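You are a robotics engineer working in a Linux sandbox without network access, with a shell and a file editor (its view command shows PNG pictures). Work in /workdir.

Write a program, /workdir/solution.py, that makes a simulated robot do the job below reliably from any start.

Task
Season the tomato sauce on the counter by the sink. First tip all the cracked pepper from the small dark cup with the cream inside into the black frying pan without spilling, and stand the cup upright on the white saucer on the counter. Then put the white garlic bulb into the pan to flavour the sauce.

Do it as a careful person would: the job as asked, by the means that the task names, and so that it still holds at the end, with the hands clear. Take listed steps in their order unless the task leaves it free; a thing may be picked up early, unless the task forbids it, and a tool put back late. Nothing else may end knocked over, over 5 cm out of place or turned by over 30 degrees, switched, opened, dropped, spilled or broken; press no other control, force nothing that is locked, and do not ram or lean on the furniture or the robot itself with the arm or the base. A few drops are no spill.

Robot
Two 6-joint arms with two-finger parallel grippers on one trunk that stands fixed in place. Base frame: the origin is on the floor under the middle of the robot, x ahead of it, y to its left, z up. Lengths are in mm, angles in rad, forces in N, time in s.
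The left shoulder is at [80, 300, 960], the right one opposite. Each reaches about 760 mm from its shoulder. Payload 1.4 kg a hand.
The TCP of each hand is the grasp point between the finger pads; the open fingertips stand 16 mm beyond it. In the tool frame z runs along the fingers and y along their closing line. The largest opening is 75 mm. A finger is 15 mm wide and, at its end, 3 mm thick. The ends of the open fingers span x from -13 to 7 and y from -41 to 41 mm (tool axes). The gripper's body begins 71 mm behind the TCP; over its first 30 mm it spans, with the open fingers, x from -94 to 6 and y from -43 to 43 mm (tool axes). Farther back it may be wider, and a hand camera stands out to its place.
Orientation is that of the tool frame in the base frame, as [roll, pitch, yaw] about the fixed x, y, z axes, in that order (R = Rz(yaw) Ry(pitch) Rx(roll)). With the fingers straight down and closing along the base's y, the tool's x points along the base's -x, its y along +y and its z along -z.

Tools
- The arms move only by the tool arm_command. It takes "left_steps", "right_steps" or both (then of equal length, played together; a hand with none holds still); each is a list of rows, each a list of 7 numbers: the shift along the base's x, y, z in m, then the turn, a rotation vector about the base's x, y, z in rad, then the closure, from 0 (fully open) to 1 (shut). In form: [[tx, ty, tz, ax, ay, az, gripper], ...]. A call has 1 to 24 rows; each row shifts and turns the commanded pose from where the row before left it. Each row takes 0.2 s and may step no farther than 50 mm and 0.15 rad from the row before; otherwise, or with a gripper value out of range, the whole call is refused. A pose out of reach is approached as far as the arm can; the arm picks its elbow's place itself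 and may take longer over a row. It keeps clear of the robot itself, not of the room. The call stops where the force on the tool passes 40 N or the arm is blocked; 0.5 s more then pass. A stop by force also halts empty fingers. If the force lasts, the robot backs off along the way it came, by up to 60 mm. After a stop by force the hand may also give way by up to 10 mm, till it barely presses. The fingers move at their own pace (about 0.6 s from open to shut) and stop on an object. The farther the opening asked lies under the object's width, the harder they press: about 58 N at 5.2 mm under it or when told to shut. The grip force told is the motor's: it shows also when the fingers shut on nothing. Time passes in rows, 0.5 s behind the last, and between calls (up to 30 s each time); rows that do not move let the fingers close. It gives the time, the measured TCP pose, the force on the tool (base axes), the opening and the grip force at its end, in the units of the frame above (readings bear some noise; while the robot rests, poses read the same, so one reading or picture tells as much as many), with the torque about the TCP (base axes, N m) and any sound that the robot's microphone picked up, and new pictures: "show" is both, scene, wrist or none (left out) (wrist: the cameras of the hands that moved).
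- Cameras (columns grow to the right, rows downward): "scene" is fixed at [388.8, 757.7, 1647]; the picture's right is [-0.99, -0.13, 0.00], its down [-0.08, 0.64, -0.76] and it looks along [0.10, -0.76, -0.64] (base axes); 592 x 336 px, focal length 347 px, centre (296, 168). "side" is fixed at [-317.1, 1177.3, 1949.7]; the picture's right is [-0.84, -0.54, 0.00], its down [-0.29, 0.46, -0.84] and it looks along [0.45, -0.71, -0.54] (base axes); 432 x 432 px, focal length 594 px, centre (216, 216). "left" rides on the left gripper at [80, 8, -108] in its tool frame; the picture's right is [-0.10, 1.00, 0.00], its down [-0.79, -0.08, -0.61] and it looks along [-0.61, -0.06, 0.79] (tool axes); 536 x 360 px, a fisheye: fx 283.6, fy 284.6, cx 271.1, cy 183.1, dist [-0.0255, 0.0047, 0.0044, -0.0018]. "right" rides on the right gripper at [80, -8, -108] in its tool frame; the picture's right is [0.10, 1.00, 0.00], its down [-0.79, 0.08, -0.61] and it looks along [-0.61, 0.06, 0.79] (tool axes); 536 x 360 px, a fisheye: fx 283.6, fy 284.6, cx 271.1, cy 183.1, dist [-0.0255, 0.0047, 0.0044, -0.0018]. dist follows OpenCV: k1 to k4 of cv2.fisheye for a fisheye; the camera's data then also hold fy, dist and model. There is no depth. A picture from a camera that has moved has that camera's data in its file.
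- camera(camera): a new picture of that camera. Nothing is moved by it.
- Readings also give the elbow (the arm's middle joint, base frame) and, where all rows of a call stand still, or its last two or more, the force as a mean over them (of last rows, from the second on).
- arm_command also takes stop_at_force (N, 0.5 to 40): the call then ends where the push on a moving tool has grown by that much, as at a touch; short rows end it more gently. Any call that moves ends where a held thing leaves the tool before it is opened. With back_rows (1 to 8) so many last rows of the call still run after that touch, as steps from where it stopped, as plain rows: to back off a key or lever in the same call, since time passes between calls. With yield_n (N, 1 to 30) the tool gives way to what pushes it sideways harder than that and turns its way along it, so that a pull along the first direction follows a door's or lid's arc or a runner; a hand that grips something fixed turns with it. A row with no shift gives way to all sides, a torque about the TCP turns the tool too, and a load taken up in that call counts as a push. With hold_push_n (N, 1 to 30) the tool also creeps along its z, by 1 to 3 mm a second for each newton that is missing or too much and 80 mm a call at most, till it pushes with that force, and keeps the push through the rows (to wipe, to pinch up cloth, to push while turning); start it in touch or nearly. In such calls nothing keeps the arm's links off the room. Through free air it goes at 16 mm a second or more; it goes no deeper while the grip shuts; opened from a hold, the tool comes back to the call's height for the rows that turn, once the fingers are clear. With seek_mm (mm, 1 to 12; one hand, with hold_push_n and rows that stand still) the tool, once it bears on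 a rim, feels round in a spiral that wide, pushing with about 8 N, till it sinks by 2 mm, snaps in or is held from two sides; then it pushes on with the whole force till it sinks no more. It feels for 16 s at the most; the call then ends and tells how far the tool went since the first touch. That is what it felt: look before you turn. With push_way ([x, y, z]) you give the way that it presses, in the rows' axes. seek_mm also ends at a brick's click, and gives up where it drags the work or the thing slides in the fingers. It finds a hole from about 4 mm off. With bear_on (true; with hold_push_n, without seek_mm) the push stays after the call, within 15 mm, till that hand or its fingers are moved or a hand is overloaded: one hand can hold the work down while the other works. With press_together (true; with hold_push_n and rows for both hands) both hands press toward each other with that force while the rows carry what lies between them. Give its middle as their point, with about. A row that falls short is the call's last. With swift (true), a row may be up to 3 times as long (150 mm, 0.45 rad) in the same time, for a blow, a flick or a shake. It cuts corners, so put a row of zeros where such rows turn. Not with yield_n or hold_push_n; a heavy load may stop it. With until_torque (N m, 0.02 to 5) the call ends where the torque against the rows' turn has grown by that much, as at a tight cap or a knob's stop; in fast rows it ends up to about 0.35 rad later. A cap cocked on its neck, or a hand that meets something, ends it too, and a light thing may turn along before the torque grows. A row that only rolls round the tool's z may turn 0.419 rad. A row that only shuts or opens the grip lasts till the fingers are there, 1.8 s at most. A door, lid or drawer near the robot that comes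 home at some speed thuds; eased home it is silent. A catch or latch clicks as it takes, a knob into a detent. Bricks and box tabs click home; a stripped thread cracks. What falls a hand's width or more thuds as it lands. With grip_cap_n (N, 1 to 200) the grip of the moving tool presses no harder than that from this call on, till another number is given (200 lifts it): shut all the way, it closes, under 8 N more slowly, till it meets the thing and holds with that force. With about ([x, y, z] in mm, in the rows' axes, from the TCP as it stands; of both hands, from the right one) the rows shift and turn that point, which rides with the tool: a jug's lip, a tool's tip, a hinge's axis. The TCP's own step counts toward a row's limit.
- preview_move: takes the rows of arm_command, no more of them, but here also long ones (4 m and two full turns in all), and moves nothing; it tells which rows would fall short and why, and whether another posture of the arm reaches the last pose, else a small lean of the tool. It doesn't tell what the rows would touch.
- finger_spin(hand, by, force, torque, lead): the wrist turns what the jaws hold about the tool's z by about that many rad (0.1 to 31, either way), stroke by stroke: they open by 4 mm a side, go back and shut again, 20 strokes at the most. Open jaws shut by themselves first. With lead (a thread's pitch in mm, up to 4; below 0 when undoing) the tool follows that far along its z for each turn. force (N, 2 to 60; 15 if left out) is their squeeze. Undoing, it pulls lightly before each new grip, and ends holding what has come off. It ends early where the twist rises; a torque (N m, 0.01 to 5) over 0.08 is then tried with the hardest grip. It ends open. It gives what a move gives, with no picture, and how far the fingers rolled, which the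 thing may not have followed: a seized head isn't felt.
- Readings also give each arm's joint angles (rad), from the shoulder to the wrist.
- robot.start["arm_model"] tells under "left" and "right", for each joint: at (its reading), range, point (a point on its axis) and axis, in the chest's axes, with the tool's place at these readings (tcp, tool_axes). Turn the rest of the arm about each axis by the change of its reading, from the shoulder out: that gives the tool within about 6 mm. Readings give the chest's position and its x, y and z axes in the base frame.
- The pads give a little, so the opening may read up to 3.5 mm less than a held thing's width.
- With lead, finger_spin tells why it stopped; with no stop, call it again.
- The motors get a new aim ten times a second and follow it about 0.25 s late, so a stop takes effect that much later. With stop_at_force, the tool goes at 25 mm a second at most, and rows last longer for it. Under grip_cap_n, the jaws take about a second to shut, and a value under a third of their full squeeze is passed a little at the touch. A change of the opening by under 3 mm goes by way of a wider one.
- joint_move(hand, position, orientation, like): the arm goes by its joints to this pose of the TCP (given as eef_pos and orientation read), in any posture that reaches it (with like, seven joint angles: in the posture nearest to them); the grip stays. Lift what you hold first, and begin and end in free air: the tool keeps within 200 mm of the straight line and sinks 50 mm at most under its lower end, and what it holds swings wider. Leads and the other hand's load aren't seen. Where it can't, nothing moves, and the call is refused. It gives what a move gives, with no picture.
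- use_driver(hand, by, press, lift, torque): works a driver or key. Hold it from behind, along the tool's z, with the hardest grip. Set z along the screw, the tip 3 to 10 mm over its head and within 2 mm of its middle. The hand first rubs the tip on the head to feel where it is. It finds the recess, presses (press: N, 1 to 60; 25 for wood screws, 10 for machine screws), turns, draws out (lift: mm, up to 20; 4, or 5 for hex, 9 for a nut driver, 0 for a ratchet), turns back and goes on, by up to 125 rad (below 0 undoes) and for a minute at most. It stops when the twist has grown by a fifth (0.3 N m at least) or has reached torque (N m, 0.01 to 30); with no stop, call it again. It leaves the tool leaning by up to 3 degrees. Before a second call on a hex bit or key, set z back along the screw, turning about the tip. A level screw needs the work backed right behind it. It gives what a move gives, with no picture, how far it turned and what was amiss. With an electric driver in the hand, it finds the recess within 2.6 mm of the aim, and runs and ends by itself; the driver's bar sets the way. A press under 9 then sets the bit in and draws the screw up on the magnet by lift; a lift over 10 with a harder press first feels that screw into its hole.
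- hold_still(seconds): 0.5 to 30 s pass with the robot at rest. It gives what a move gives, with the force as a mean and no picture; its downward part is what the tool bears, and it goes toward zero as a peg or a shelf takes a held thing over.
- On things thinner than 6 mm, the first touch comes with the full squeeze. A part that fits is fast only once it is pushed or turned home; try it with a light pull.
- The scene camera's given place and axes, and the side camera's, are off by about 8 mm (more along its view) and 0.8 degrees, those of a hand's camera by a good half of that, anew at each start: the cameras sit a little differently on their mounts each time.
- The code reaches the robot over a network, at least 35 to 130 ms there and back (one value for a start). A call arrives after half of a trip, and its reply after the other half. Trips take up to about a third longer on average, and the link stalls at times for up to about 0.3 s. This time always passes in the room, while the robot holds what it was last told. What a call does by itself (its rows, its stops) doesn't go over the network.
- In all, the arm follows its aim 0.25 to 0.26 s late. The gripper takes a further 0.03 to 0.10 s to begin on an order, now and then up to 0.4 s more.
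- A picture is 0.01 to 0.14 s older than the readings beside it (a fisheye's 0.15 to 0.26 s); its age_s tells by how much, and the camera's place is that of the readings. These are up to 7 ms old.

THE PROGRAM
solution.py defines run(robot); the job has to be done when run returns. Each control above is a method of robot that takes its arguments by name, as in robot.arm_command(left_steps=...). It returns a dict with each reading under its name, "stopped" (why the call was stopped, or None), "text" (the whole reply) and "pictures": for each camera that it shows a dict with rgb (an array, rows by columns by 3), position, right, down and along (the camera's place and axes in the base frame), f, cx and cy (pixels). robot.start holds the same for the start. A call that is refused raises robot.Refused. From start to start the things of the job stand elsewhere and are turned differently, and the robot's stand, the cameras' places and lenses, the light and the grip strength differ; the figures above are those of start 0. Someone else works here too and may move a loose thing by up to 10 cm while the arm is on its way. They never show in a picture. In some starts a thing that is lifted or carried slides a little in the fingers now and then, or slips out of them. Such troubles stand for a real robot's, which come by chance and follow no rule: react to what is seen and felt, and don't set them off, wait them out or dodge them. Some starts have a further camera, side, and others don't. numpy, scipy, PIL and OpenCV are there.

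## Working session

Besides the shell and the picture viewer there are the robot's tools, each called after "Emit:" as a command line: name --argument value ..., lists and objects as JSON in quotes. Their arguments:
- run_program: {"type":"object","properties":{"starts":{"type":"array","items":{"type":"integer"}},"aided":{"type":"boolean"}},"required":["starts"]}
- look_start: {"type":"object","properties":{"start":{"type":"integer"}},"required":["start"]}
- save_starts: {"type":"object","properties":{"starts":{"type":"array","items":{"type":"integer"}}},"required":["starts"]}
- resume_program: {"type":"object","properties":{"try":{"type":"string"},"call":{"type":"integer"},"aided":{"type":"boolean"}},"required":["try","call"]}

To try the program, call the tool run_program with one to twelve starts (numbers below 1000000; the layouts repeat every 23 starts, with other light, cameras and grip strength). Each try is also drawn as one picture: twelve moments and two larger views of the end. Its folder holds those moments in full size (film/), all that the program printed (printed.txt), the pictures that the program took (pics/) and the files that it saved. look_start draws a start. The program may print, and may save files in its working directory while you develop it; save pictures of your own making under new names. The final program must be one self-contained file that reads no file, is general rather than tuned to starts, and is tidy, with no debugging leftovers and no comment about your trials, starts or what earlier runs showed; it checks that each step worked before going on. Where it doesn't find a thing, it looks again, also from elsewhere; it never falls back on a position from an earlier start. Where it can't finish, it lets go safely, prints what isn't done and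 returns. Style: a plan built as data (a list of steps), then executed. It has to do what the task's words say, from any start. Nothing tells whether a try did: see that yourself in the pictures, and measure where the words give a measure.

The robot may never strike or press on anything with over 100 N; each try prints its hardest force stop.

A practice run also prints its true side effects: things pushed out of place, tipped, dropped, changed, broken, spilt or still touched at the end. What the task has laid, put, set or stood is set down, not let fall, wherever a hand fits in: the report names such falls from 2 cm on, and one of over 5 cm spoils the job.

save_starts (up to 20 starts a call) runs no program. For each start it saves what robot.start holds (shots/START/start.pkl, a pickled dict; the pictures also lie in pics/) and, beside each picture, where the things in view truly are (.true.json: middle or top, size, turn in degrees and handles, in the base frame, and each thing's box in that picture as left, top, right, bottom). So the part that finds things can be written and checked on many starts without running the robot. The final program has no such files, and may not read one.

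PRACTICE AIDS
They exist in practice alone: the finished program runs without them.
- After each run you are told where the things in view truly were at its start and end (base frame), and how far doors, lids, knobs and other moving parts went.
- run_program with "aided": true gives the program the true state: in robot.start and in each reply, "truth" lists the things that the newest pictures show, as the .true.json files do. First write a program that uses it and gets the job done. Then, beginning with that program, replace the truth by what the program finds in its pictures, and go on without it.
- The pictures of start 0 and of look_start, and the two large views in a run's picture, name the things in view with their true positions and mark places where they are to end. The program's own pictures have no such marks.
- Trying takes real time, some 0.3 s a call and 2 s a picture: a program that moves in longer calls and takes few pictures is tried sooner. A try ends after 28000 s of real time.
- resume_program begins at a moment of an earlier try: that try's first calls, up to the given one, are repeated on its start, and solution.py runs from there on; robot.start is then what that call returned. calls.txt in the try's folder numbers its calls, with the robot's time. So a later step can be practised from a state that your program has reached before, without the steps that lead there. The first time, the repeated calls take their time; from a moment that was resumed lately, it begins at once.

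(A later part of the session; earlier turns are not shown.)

```bash
cd /workdir; cat > show.py <<'E'
import pickle,sys,numpy as np
from scipy.spatial.transform import Rotation as Rot
np.set_printoptions(precision=1,suppress=True,linewidth=200)
log=pickle.load(open(sys.argv[1]+'/log.pkl','rb')); lo,hi=eval(sys.argv[2]); base=set(log[0])|{'args','step','taken'}
for i,r in enumerate(log):
    if not lo<=i<=hi or i==0: continue
    k=list(r['args'])[0]; T={t['name']:t for t in r.get('truth',[])}
    if k=='camera': print(i,r['step'],'camera',r['args'][k]); continue
    h=k[:-6]; rows=np.array(r['args'][k]); t=T.get('pepper cup' if h=='left' else 'garlic bulb',{})
    ex={k:r[k] for k in r if k not in base and 'allow' not in k and 'mean' not in k}
    print(i,r['step'],h[0],len(rows),rows[:,:3].sum(0)*1000,r[h+'_eef_pos'],'F',r[h+'_ft_force'],'gap',r[h+'_finger_gap'],np.array(t.get('centre',[]),int),t.get('tilt'),ex or '')
E
python3 show.py runs/006_start2 1,68
```

```text
1 survey l 4 [ -0.   -0.  110.7] [304.3, 300.8, 992.2] F [0.1, -0.4, -2.0] gap 75.0 [597 177 895] 0 
2 survey l 7 [ 35.2 -50.6  95. ] [339.3, 252.3, 1085.5] F [0.7, 0.5, -2.3] gap 75.0 [597 177 895] 0 
3 survey r 4 [ -0.    0.  110.3] [306.9, -300.6, 991.6] F [-0.7, 0.3, -2.5] gap 75.0 [ 507 -310  896] 0 
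4 survey r 6 [32.4 80.5 95. ] [339.4, -220.5, 1086.6] F [1.7, -1.2, 0.6] gap 75.0 [ 507 -310  896] 0 
5 survey camera left
6 survey camera right
7 survey camera scene
8 pick_cup l 10 [ 234.4  -32.9 -107. ] [571.2, 216.1, 984.7] F [-3.9, 0.3, -2.1] gap 44.0 [597 177 895] 0 
9 pick_cup camera left
10 pick_cup l 7 [ 34.1  -7.8 -75. ] [607.8, 210.4, 914.9] F [0.6, 0.2, 1.6] gap 44.0 [597 177 895] 0 
11 pick_cup l 1 [ 0.6 -1.  -5.9] [609.8, 208.8, 910.6] F [-2.4, -0.3, 2.2] gap 44.0 [597 177 895] 0 
12 pick_cup camera left
13 pick_cup l 5 [0. 0. 0.] [610.4, 209.2, 910.1] F [0.6, -0.1, 2.1] gap 6.0 [602 177 897] 3 
14 pick_cup l 8 [-39.5   6.5 104.9] [566.2, 215.8, 988.4] F [-0.9, -0.4, -3.5] gap 6.0 [556 181 974] 5 
15 pick_cup l 1 [-0.   0.  11.6] [566.9, 216.3, 1004.3] F [-6.3, -0.5, -5.2] gap 6.0 [557 181 990] 4 
16 pick_cup camera left
17 pour camera right
18 pour l 10 [ -46.1 -225.9   -4.1] [519.2, -8.1, 1009.4] F [-10.6, 6.6, -6.1] gap 6.0 [490 -29 989] 4 
19 pour camera left
20 pour camera right
21 pour l 24 [ 25.6 -96.   26. ] [550.2, -105.7, 1015.2] F [5.5, -3.2, -1.6] gap 6.0 [ 546 -113  977] 74 
22 pour l 19 [-53.5  13.2  55.2] [499.1, -94.8, 1083.7] F [-0.5, -0.6, 1.4] gap 6.0 [ 521 -105 1062] 121 
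23 pour camera left
24 pour l 24 [ 42.7  69.  -72.1] [534.9, -24.4, 1011.1] F [1.7, -1.5, -0.6] gap 6.0 [505 -44 985] 12 
25 pour l 2 [-14.8  13.8  -9.1] [521.9, -8.5, 1002.0] F [5.9, -3.5, -0.4] gap 6.0 [491 -31 981] 4 
26 stand_cup l 11 [-155.6  165.5   25.5] [367.3, 153.7, 1035.9] F [2.1, -1.4, 0.9] gap 6.0 [ 354  115 1021] 3 
27 stand_cup camera left
28 stand_cup l 7 [ 92.6  47.8 -70.9] [451.2, 204.9, 962.0] F [-3.7, 0.2, -1.7] gap 6.0 [441 169 948] 3 
29 stand_cup camera left
30 stand_cup l 2 [  0.   0. -27.] [455.4, 203.6, 941.7] F [0.9, -1.2, 1.0] gap 6.0 [446 168 928] 2 
31 stand_cup l 1 [ 2.6 -0.7 -5. ] [458.6, 203.1, 936.5] F [0.1, -0.2, 0.2] gap 6.0 [449 167 923] 2 
32 stand_cup l 1 [ 1.  -0.5 -5. ] [459.8, 202.9, 931.9] F [0.5, -1.1, 2.0] gap 6.0 [451 167 918] 2 
33 stand_cup l 1 [ 0.4 -0.4 -5. ] [459.5, 202.2, 925.8] F [0.1, -0.5, -0.2] gap 6.0 [450 167 912] 2 
34 stand_cup l 1 [ 0.5 -0.  -5. ] [461.8, 202.0, 923.5] F [0.0, -0.3, 1.9] gap 6.0 [453 166 910] 2 
35 stand_cup l 1 [-0.6  0.1 -5. ] [464.7, 201.5, 923.1] F [0.2, -0.3, 2.2] gap 6.0 [456 165 910] 2 
36 stand_cup l 1 [-2.1  0.3 -5. ] [467.9, 200.1, 923.3] F [1.4, 1.1, 4.1] gap 6.0 [460 164 910] 3 
37 stand_cup l 5 [0. 0. 0.] [464.3, 200.5, 918.2] F [-0.1, -0.5, 1.5] gap 35.9 [460 163 909] 0 
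38 stand_cup l 9 [-26.4   9.1  86.1] [434.9, 209.5, 991.5] F [-0.1, -2.1, -2.1] gap 35.9 [459 164 909] 0 
39 stand_cup camera left
40 stand_cup l 8 [ 23.1 -46.1   1.8] [456.8, 165.0, 1002.2] F [-5.4, 1.9, -1.9] gap 35.9 [459 164 909] 0 
41 stand_cup camera left
42 stand_cup l 7 [-119.   86.   90.] [343.7, 251.8, 1092.2] F [2.2, -1.1, 2.0] gap 35.9 [459 164 909] 0 
43 stand_cup camera left
44 pick_garlic r 3 [-0. -0.  0.] [339.3, -220.4, 1087.7] F [1.2, 1.0, 0.9] gap 75.0 [ 507 -310  896] 0 
45 pick_garlic camera right
46 pick_garlic r 9 [ 143.2  -90.3 -128. ] [480.4, -308.2, 963.6] F [-4.3, 0.6, -1.3] gap 75.0 [ 507 -310  896] 0 
47 pick_garlic camera right
48 pick_garlic r 6 [ 22.   -0.5 -70. ] [506.2, -310.6, 898.5] F [0.8, 0.6, 2.6] gap 75.0 [ 507 -310  896] 0 
49 pick_garlic r 1 [-0.9 -0.2 -5.5] [505.6, -310.8, 892.8] F [0.0, 0.5, 2.8] gap 75.0 [ 507 -310  896] 0 
50 pick_garlic camera right
51 pick_garlic r 5 [0. 0. 0.] [505.9, -310.8, 892.7] F [1.1, -0.1, 2.6] gap 53.6 [ 506 -309  896] 1 
52 pick_garlic r 5 [-22.    0.5  95. ] [480.6, -310.8, 972.5] F [0.9, 1.2, -3.3] gap 53.6 [ 481 -309  974] 2 
53 pick_garlic r 1 [-0.   0.  10.5] [481.1, -310.5, 983.5] F [0.0, 0.4, -2.9] gap 53.6 [ 482 -309  985] 2 
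54 pick_garlic camera right
55 add_garlic r 10 [ 21.8 200.7  -3. ] [503.5, -111.4, 992.4] F [-5.4, -3.3, -4.1] gap 53.6 [ 506 -118  995] 6 
56 add_garlic camera right
57 add_garlic camera left
58 add_garlic r 6 [ 23.    9.8 -73. ] [526.1, -101.4, 921.2] F [-5.9, -2.6, -0.8] gap 53.6 [ 529 -108  924] 6 
59 add_garlic r 1 [ 0.5  0.7 -5. ] [527.5, -100.6, 917.6] F [2.9, 0.9, 1.7] gap 53.6 [ 530 -108  920] 6 
60 add_garlic r 1 [-0.2  0.3 -5. ] [527.9, -100.2, 911.6] F [3.0, 0.9, 2.1] gap 53.6 [ 530 -107  915] 6 
61 add_garlic r 1 [-0.4  0.1 -5. ] [529.3, -99.4, 908.6] F [9.0, 2.6, 3.3] gap 53.6 [ 532 -107  911] 5 
62 add_garlic r 1 [-1.1 -0.3 -5. ] [530.7, -99.1, 903.1] F [5.9, 3.0, 3.8] gap 53.6 [ 533 -106  906] 5 
63 add_garlic r 1 [-1.8 -0.5 -5. ] [530.8, -98.4, 902.5] F [9.7, 2.9, 5.3] gap 53.7 [ 533 -106  905] 4 
64 add_garlic r 1 [-1.9 -0.8 -5. ] [533.5, -97.0, 901.4] F [8.0, 3.7, 5.3] gap 53.7 [ 536 -105  904] 3 
65 add_garlic r 5 [0. 0. 0.] [535.4, -97.4, 904.3] F [1.2, 1.1, 0.7] gap 74.6 [ 536 -105  909] 1 {'right hand out of reach, approached as far as the arm can': "row 1 (row 1: the arm can't take that pose from this posture; short by 0.0 mm and 0.052 rad)"}
66 add_garlic r 5 [0. 0. 0.] [535.3, -97.5, 904.2] F [1.8, 0.1, 0.9] gap 74.6 [ 536 -105  909] 1 
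67 add_garlic r 4 [-0.  -0.  90.8] [522.6, -102.1, 979.0] F [-9.2, -3.8, -3.9] gap 74.6 [ 536 -105  909] 1 
68 add_garlic r 3 [-0. -0. 16.] [522.0, -102.4, 995.5] F [-11.0, -4.8, -5.2] gap 74.6 [ 536 -105  909] 1 
```

```bash
cd /workdir; ls -ld --time-style=full-iso runs/*; ls -l --time-style=full-iso runs/006*/log.pkl runs/006*/solution.py; python3 vis.py runs/006_start4 left,right 0.7 5 1,75 x; cp v/a.png v/b.png;  python3 vis.py runs/006_start10 left,right 0.7 5 1,68 x
```

```text
drwxr-xr-x 4 agent agent 4096 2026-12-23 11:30:13.028995589 +0000 runs/003_start0
drwxr-xr-x 4 agent agent 4096 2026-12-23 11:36:47.081009991 +0000 runs/004_start0
drwxr-xr-x 4 agent agent 4096 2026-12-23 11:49:15.393037342 +0000 runs/005_start0
drwxr-xr-x 4 agent agent 4096 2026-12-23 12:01:45.649064763 +0000 runs/005_start23
drwxr-xr-x 4 agent agent 4096 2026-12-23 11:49:31.165037918 +0000 runs/005_start46
drwxr-xr-x 4 agent agent 4096 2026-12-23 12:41:48.733152594 +0000 runs/006_start1
drwxr-xr-x 4 agent agent 4096 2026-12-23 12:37:11.297142454 +0000 runs/006_start10
drwxr-xr-x 4 agent agent 4096 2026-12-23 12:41:03.225150930 +0000 runs/006_start2
drwxr-xr-x 4 agent agent 4096 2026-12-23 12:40:49.593150432 +0000 runs/006_start4
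-rw-r--r-- 1 agent agent 20624146 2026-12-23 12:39:54.341148413 +0000 runs/006_start1/log.pkl
-rw-r--r-- 1 agent agent    22313 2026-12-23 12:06:13.106081664 +0000 runs/006_start1/solution.py
-rw-r--r-- 1 agent agent 20572063 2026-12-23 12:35:29.821138745 +0000 runs/006_start10/log.pkl
-rw-r--r-- 1 agent agent    22313 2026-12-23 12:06:09.118338342 +0000 runs/006_start10/solution.py
-rw-r--r-- 1 agent agent 28909732 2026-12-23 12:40:22.273149434 +0000 runs/006_start2/log.pkl
-rw-r--r-- 1 agent agent    22313 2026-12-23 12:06:14.117127934 +0000 runs/006_start2/solution.py
-rw-r--r-- 1 agent agent 20633023 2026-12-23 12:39:16.213147019 +0000 runs/006_start4/log.pkl
-rw-r--r-- 1 agent agent    22313 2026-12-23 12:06:13.709253818 +0000 runs/006_start4/solution.py
```

View /workdir/v/b.png

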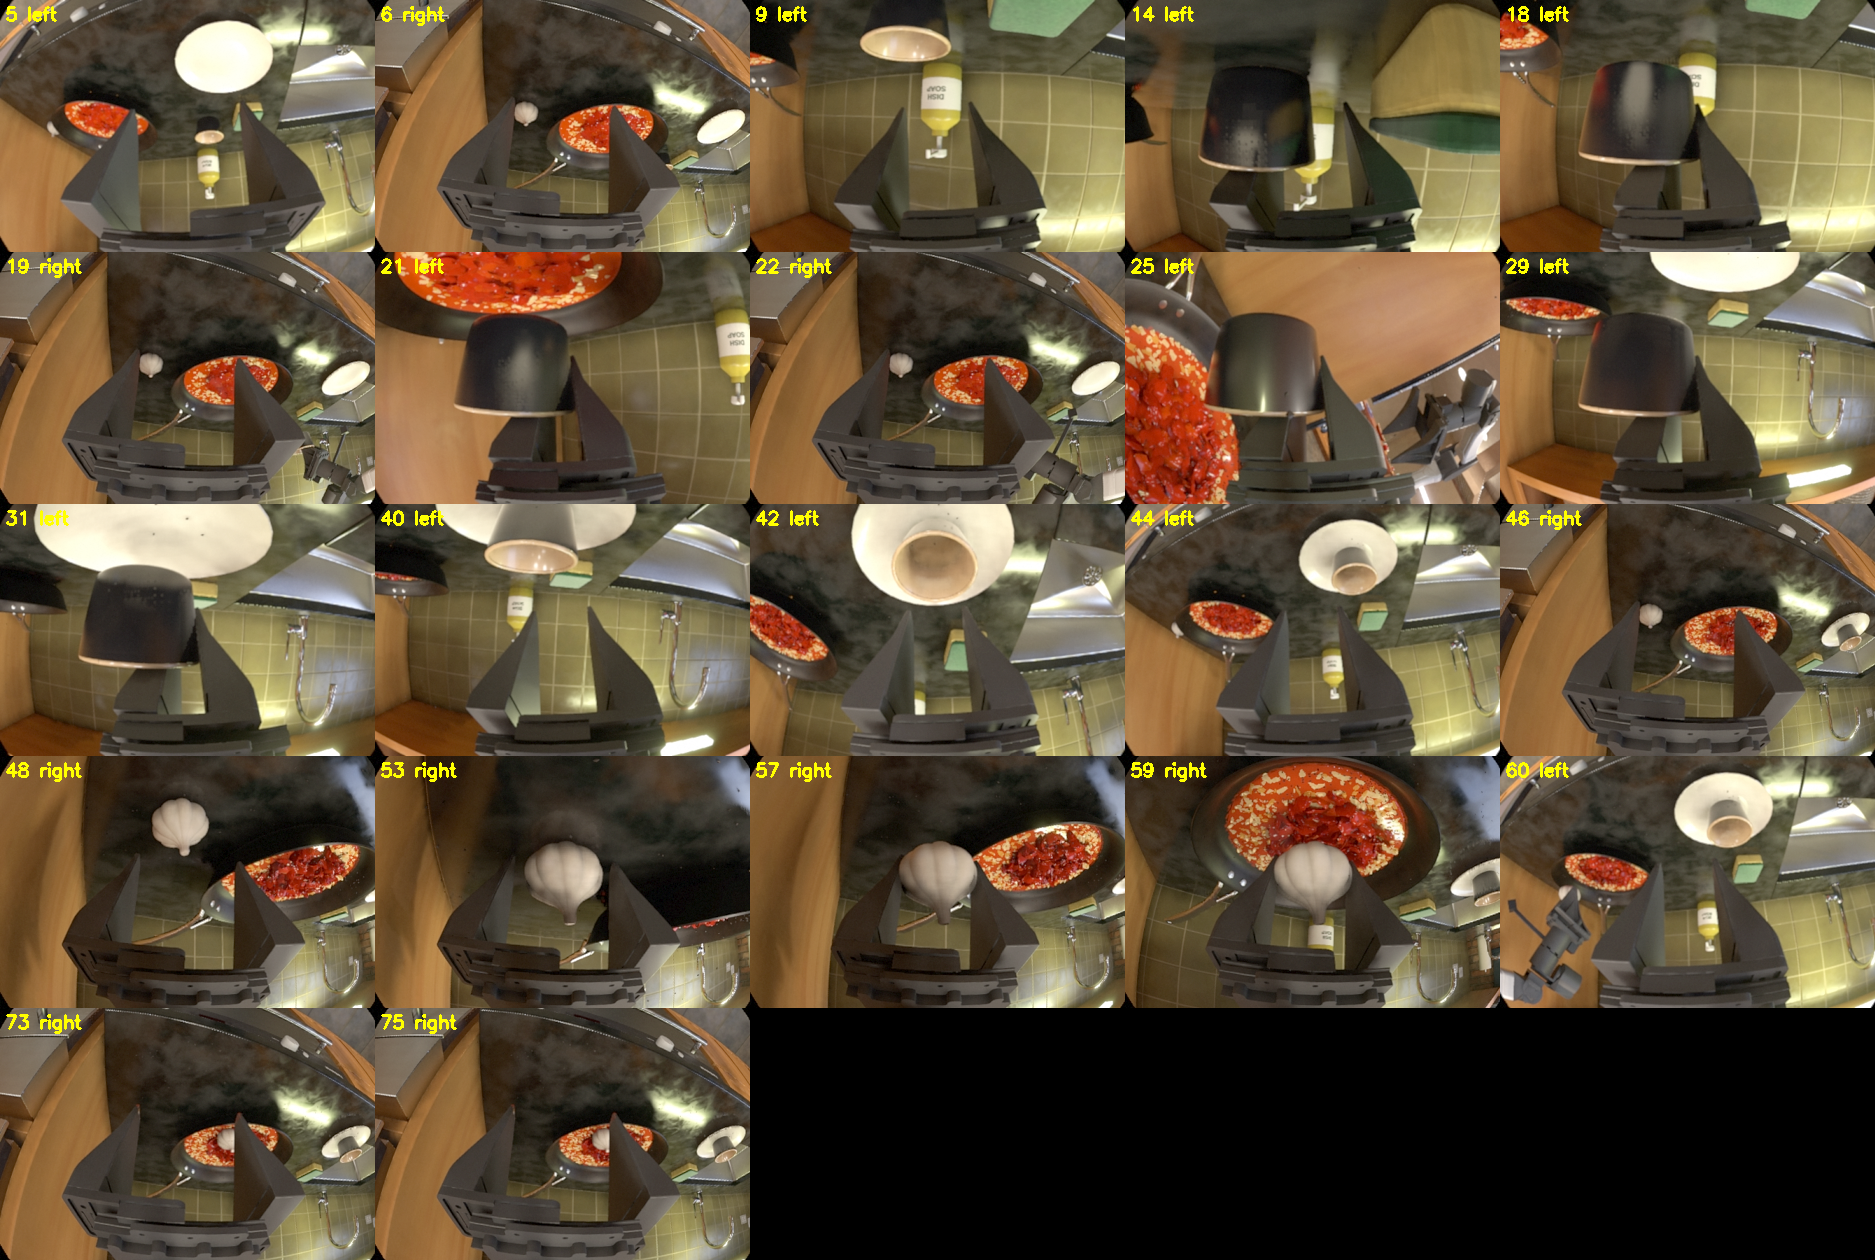

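View /workdir/v/a.png

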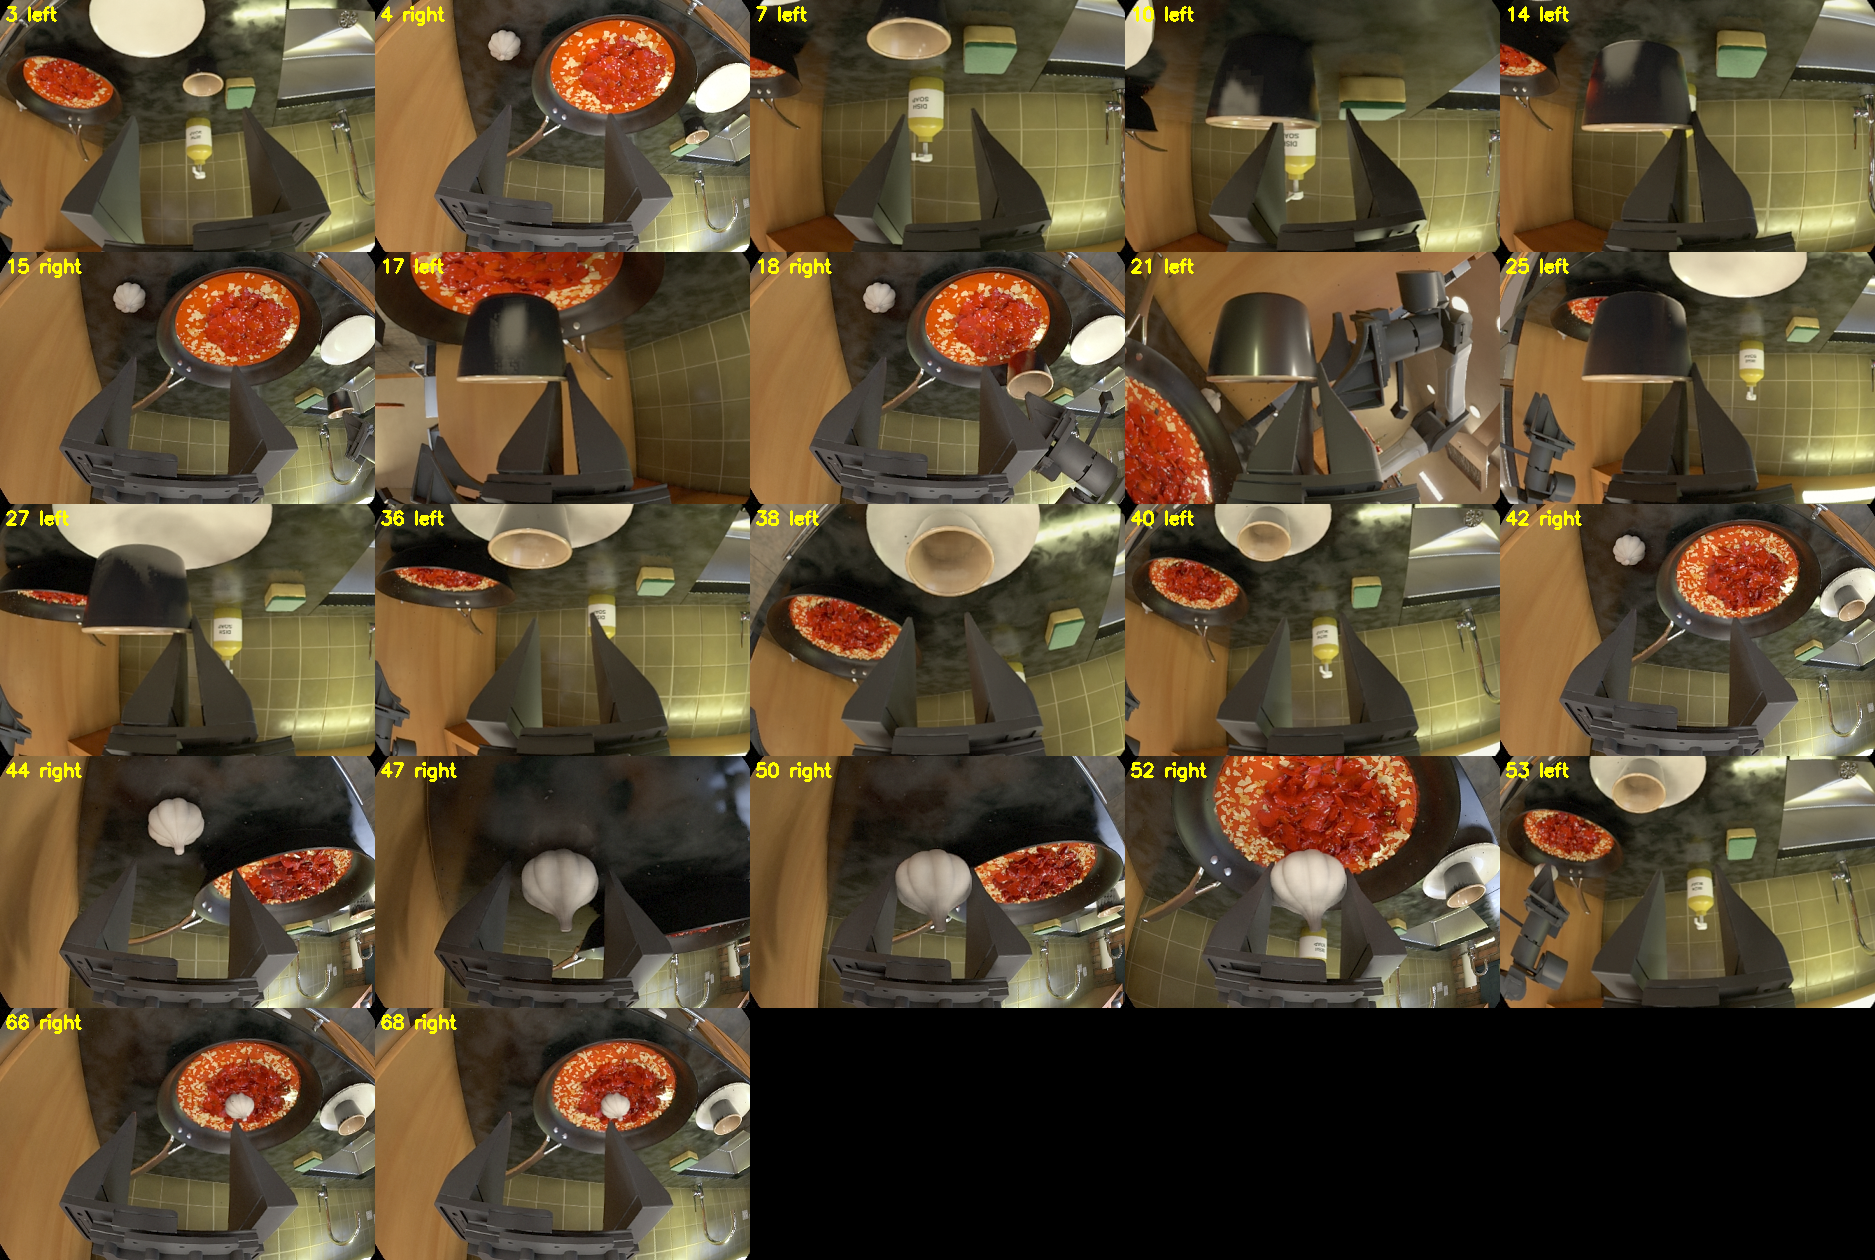

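```bash
cd /workdir && ls && ls runs && cat src/a_head.py src/b_arm.py
```

```text
crop.py
ex.py
exlib.py
fake.py
kin.py
mont.py
pics
pourplan.py
runs
shots
show.py
solution.py
src
start0
t1.py
t2.py
t3.py
t4.py
t5.py
t6.py
tab.py
v
vis.py
003_start0
004_start0
005_start0
005_start23
005_start46
006_start1
006_start10
006_start2
006_start4
"""Season the sauce: tip the pepper into the pan, stand the cup on the saucer, add the garlic.

The left hand pinches the cup's wall (the cup is wider than the jaws open), the right
hand takes the garlic. Lengths are in mm and angles in rad, in the base frame.
"""
from collections import namedtuple

import cv2
import numpy as np
from scipy.optimize import least_squares
from scipy.spatial.transform import Rotation

COUNTER = 870.0
CUP_RADIUS, CUP_FOOT_RADIUS, CUP_HEIGHT = 38.5, 30.0, 51.0
CUP_WALL_RADIUS, CUP_WALL_SLOPE = 34.0, 0.09
SAUCER_RADIUS, SAUCER_HEIGHT, SAUCER_WELL = 88.0, 25.0, 14.0
PAN_RADIUS, PAN_HEIGHT, PAN_FLOOR = 154.0, 62.0, 7.0
SAUCE_RADIUS, SAUCE_LEVEL = 120.0, 14.0
GARLIC_RADIUS, GARLIC_WAIST = 27.5, 21.0
SPONGE_RADIUS, SPONGE_HEIGHT = 52.0, 32.0

FULL_GAP = 75.0
PINCH_GAP, PINCH_DEPTH = 44.0, 13.0
POUR_TILT = 2.15
CARRY_CLEARANCE = 25.0

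UP = np.array([0.0, 0.0, 1.0])


class Setback(Exception):
    """A step did not work; the plan may go back and try again."""


def turn(vector):
    return Rotation.from_rotvec(vector).as_matrix()


def turn_between(start, end):
    return Rotation.from_matrix(end @ start.T).as_rotvec()


def unit(vector):
    return vector / np.linalg.norm(vector, axis=-1, keepdims=True)


def at_height(point, height):
    """The point over `point` that lies `height` above the counter."""
    return np.array([point[0], point[1], COUNTER + height])


def apart(a, b):
    """Level distance between two points."""
    return float(np.hypot(a[0] - b[0], a[1] - b[1]))


def ahead(heading):
    return np.array([np.cos(heading), np.sin(heading), 0.0])


def tool_axes(heading, lean, bank=0.0):
    """Fingers down, leant forward by `lean`, banked about the forward line, facing `heading`."""
    return turn(heading * UP) @ turn([bank, 0, 0]) @ turn([0, -lean, 0]) @ np.diag([-1.0, 1.0, -1.0])


# ---------------------------------------------------------------- arms

class Arm:
    """One arm: its kinematics, its last readings and the pose it is told to hold."""

    JOINT_MARGIN = 0.07
    LEAST_ELBOW_BEND = 0.38

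    def __init__(self, robot, hand):
        self.robot, self.hand = robot, hand
        model = robot.start["arm_model"][hand]
        chest, chest_axes = np.array(robot.start["chest position"]), np.array(robot.start["chest axes"])
        self.zero = np.array(model["at"])
        self.pivots = np.array(model["point"]) @ chest_axes + chest
        self.joint_axes = np.array(model["axis"]) @ chest_axes
        self.zero_tcp = np.array(model["tcp"]) @ chest_axes + chest
        self.zero_axes = (np.array(model["tool_axes"]) @ chest_axes).T
        limits = np.array(model["range"])
        self.free = limits[:, 1] > limits[:, 0]
        self.low = limits[:, 0] + self.JOINT_MARGIN * self.free
        self.high = limits[:, 1] - self.JOINT_MARGIN * self.free
        self.low[3] = self.LEAST_ELBOW_BEND
        self.read(robot.start)
        self.aim, self.aim_axes = self.tcp, self.axes
        self.closure = 0.0
        self.loaded = False

    def read(self, reply):
        self.tcp = np.array(reply[f"{self.hand}_eef_pos"], float)
        self.axes = Rotation.from_euler("xyz", reply[f"{self.hand}_orientation"]).as_matrix()
        self.joints = np.array(reply[f"{self.hand}_joint angles"], float)
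        self.gap = reply[f"{self.hand}_finger_gap"]

    def heading_to(self, point):
        return np.arctan2(point[1] - self.pivots[0, 1], point[0] - self.pivots[0, 0])

    def forward(self, joints):
        """TCP, tool axes, and a point on and the direction of each joint's axis."""
        axes, shift = np.eye(3), np.zeros(3)
        pivots, directions = [], []
        turns = turn(self.joint_axes * (joints - self.zero)[:, None])
        for pivot, direction, own in zip(self.pivots, self.joint_axes, turns):
            pivots.append(axes @ pivot + shift)
            directions.append(axes @ direction)
            shift = shift + axes @ (pivot - own @ pivot)
            axes = axes @ own
        return axes @ self.zero_tcp + shift, axes @ self.zero_axes, np.array(pivots), np.array(directions)

    def nearest(self, tcp, axes, joints):
        """The joints, TCP and tool axes that come closest to a pose, position before orientation."""
        lever = 40.0
        joints = np.clip(joints, self.low, self.high)
        for _ in range(40):
            now, now_axes, pivots, directions = self.forward(joints)
            error = np.r_[tcp - now, lever * turn_between(now_axes, axes)]
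            jacobian = np.vstack([np.cross(directions, now - pivots).T, lever * directions.T])
            for _ in range(3):
                step = np.linalg.solve(jacobian.T @ jacobian + 30.0 * np.eye(7), jacobian.T @ error)
                stuck = ((joints <= self.low) & (step < 0)) | ((joints >= self.high) & (step > 0))
                if not stuck.any():
                    break
                jacobian[:, stuck] = 0.0
            size = np.abs(step).max()
            if size < 2e-4:
                break
            joints = np.clip(joints + step * min(1.0, 0.3 / size), self.low, self.high)
        return (joints, *self.forward(joints)[:2])

    def reaches(self, tcp, axes):
        _, got, got_axes = self.nearest(tcp, axes, self.zero)
        return np.linalg.norm(got - tcp) < 1.0 and np.linalg.norm(turn_between(got_axes, axes)) < 0.01

    def send(self, rows):
        """Play rows; raise a Setback if the arm is stopped or loses what it holds."""
        for first in range(0, len(rows), 24):
            part = np.array(rows[first:first + 24], float)
            steps = [[*(row[:3] / 1000.0).tolist(), *row[3:].tolist(), self.closure] for row in part]
            reply = self.robot.arm_command(**{f"{self.hand}_steps": steps})
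            self.read(reply)
            for row in part:
                self.aim, self.aim_axes = self.aim + row[:3], turn(row[3:]) @ self.aim_axes
            cut_short = reply["stopped"] or ("out of reach" in reply["text"] and "a pose was out of reach")
            if cut_short:
                self.aim, self.aim_axes = self.tcp, self.axes
            if self.loaded and (self.gap < 1.5 or "left the tool" in reply["text"]):
                self.loaded = False
                raise Setback(f"the {self.hand} hand lost what it held")
            if cut_short:
                raise Setback(cut_short)

    def follow(self, poses, pace=35.0, turn_pace=0.12, rest=0):
        """Go through poses in rows of at most `pace` mm and `turn_pace` rad, keeping within reach."""
        rows, joints = [], self.joints
        start, start_axes = last, last_axes = self.aim, self.aim_axes
        for end, end_axes in poses:
            swing = turn_between(start_axes, end_axes)
            count = int(max(np.linalg.norm(end - start) / pace, np.linalg.norm(swing) / turn_pace)) + 1
            for share in np.arange(1, count + 1) / count:
                wanted = start + share * (end - start), turn(share * swing) @ start_axes
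                before, (joints, tcp, axes) = joints, self.nearest(*wanted, joints)
                row = np.r_[tcp - last, turn_between(last_axes, axes)]
                pieces = 1 + int(max(np.linalg.norm(row[:3]) / 48.0, np.linalg.norm(row[3:]) / 0.145,
                                     np.abs(joints - before).max() / 0.2))
                rows += [row / pieces] * pieces
                last, last_axes = tcp, axes
            start, start_axes = end, end_axes
        self.send(rows + [np.zeros(6)] * rest)

    def go(self, tcp, axes, **how):
        self.follow([(tcp, axes)], **how)

    def shift(self, by, **how):
        self.go(self.aim + by, self.aim_axes, **how)

    def settle(self, tcp, within=3.0, tries=3):
        """Move the aim until the soft joints have brought the tool to `tcp`."""
        for _ in range(tries):
            miss = tcp - self.tcp
            size = np.linalg.norm(miss)
            if size < within:
                break
            self.shift(miss * min(0.85, 12.0 / size))

    def rise_to(self, level, pace=20.0):
        """Go straight up until the TCP reads at least `level`."""
        for _ in range(3):
            if self.tcp[2] >= level - 3.0:
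                break
            self.shift((level + 5.0 - self.tcp[2]) * UP, pace=pace)

    def set_gap(self, gap):
        """Ask for an opening; the fingers go there during the next move."""
        self.closure = float(1.0 - gap / FULL_GAP)
        self.loaded = False

    def grip(self, gap):
        self.set_gap(gap)
        self.wait(5)

    def wait(self, rows):
        self.send([np.zeros(6)] * rows)
```

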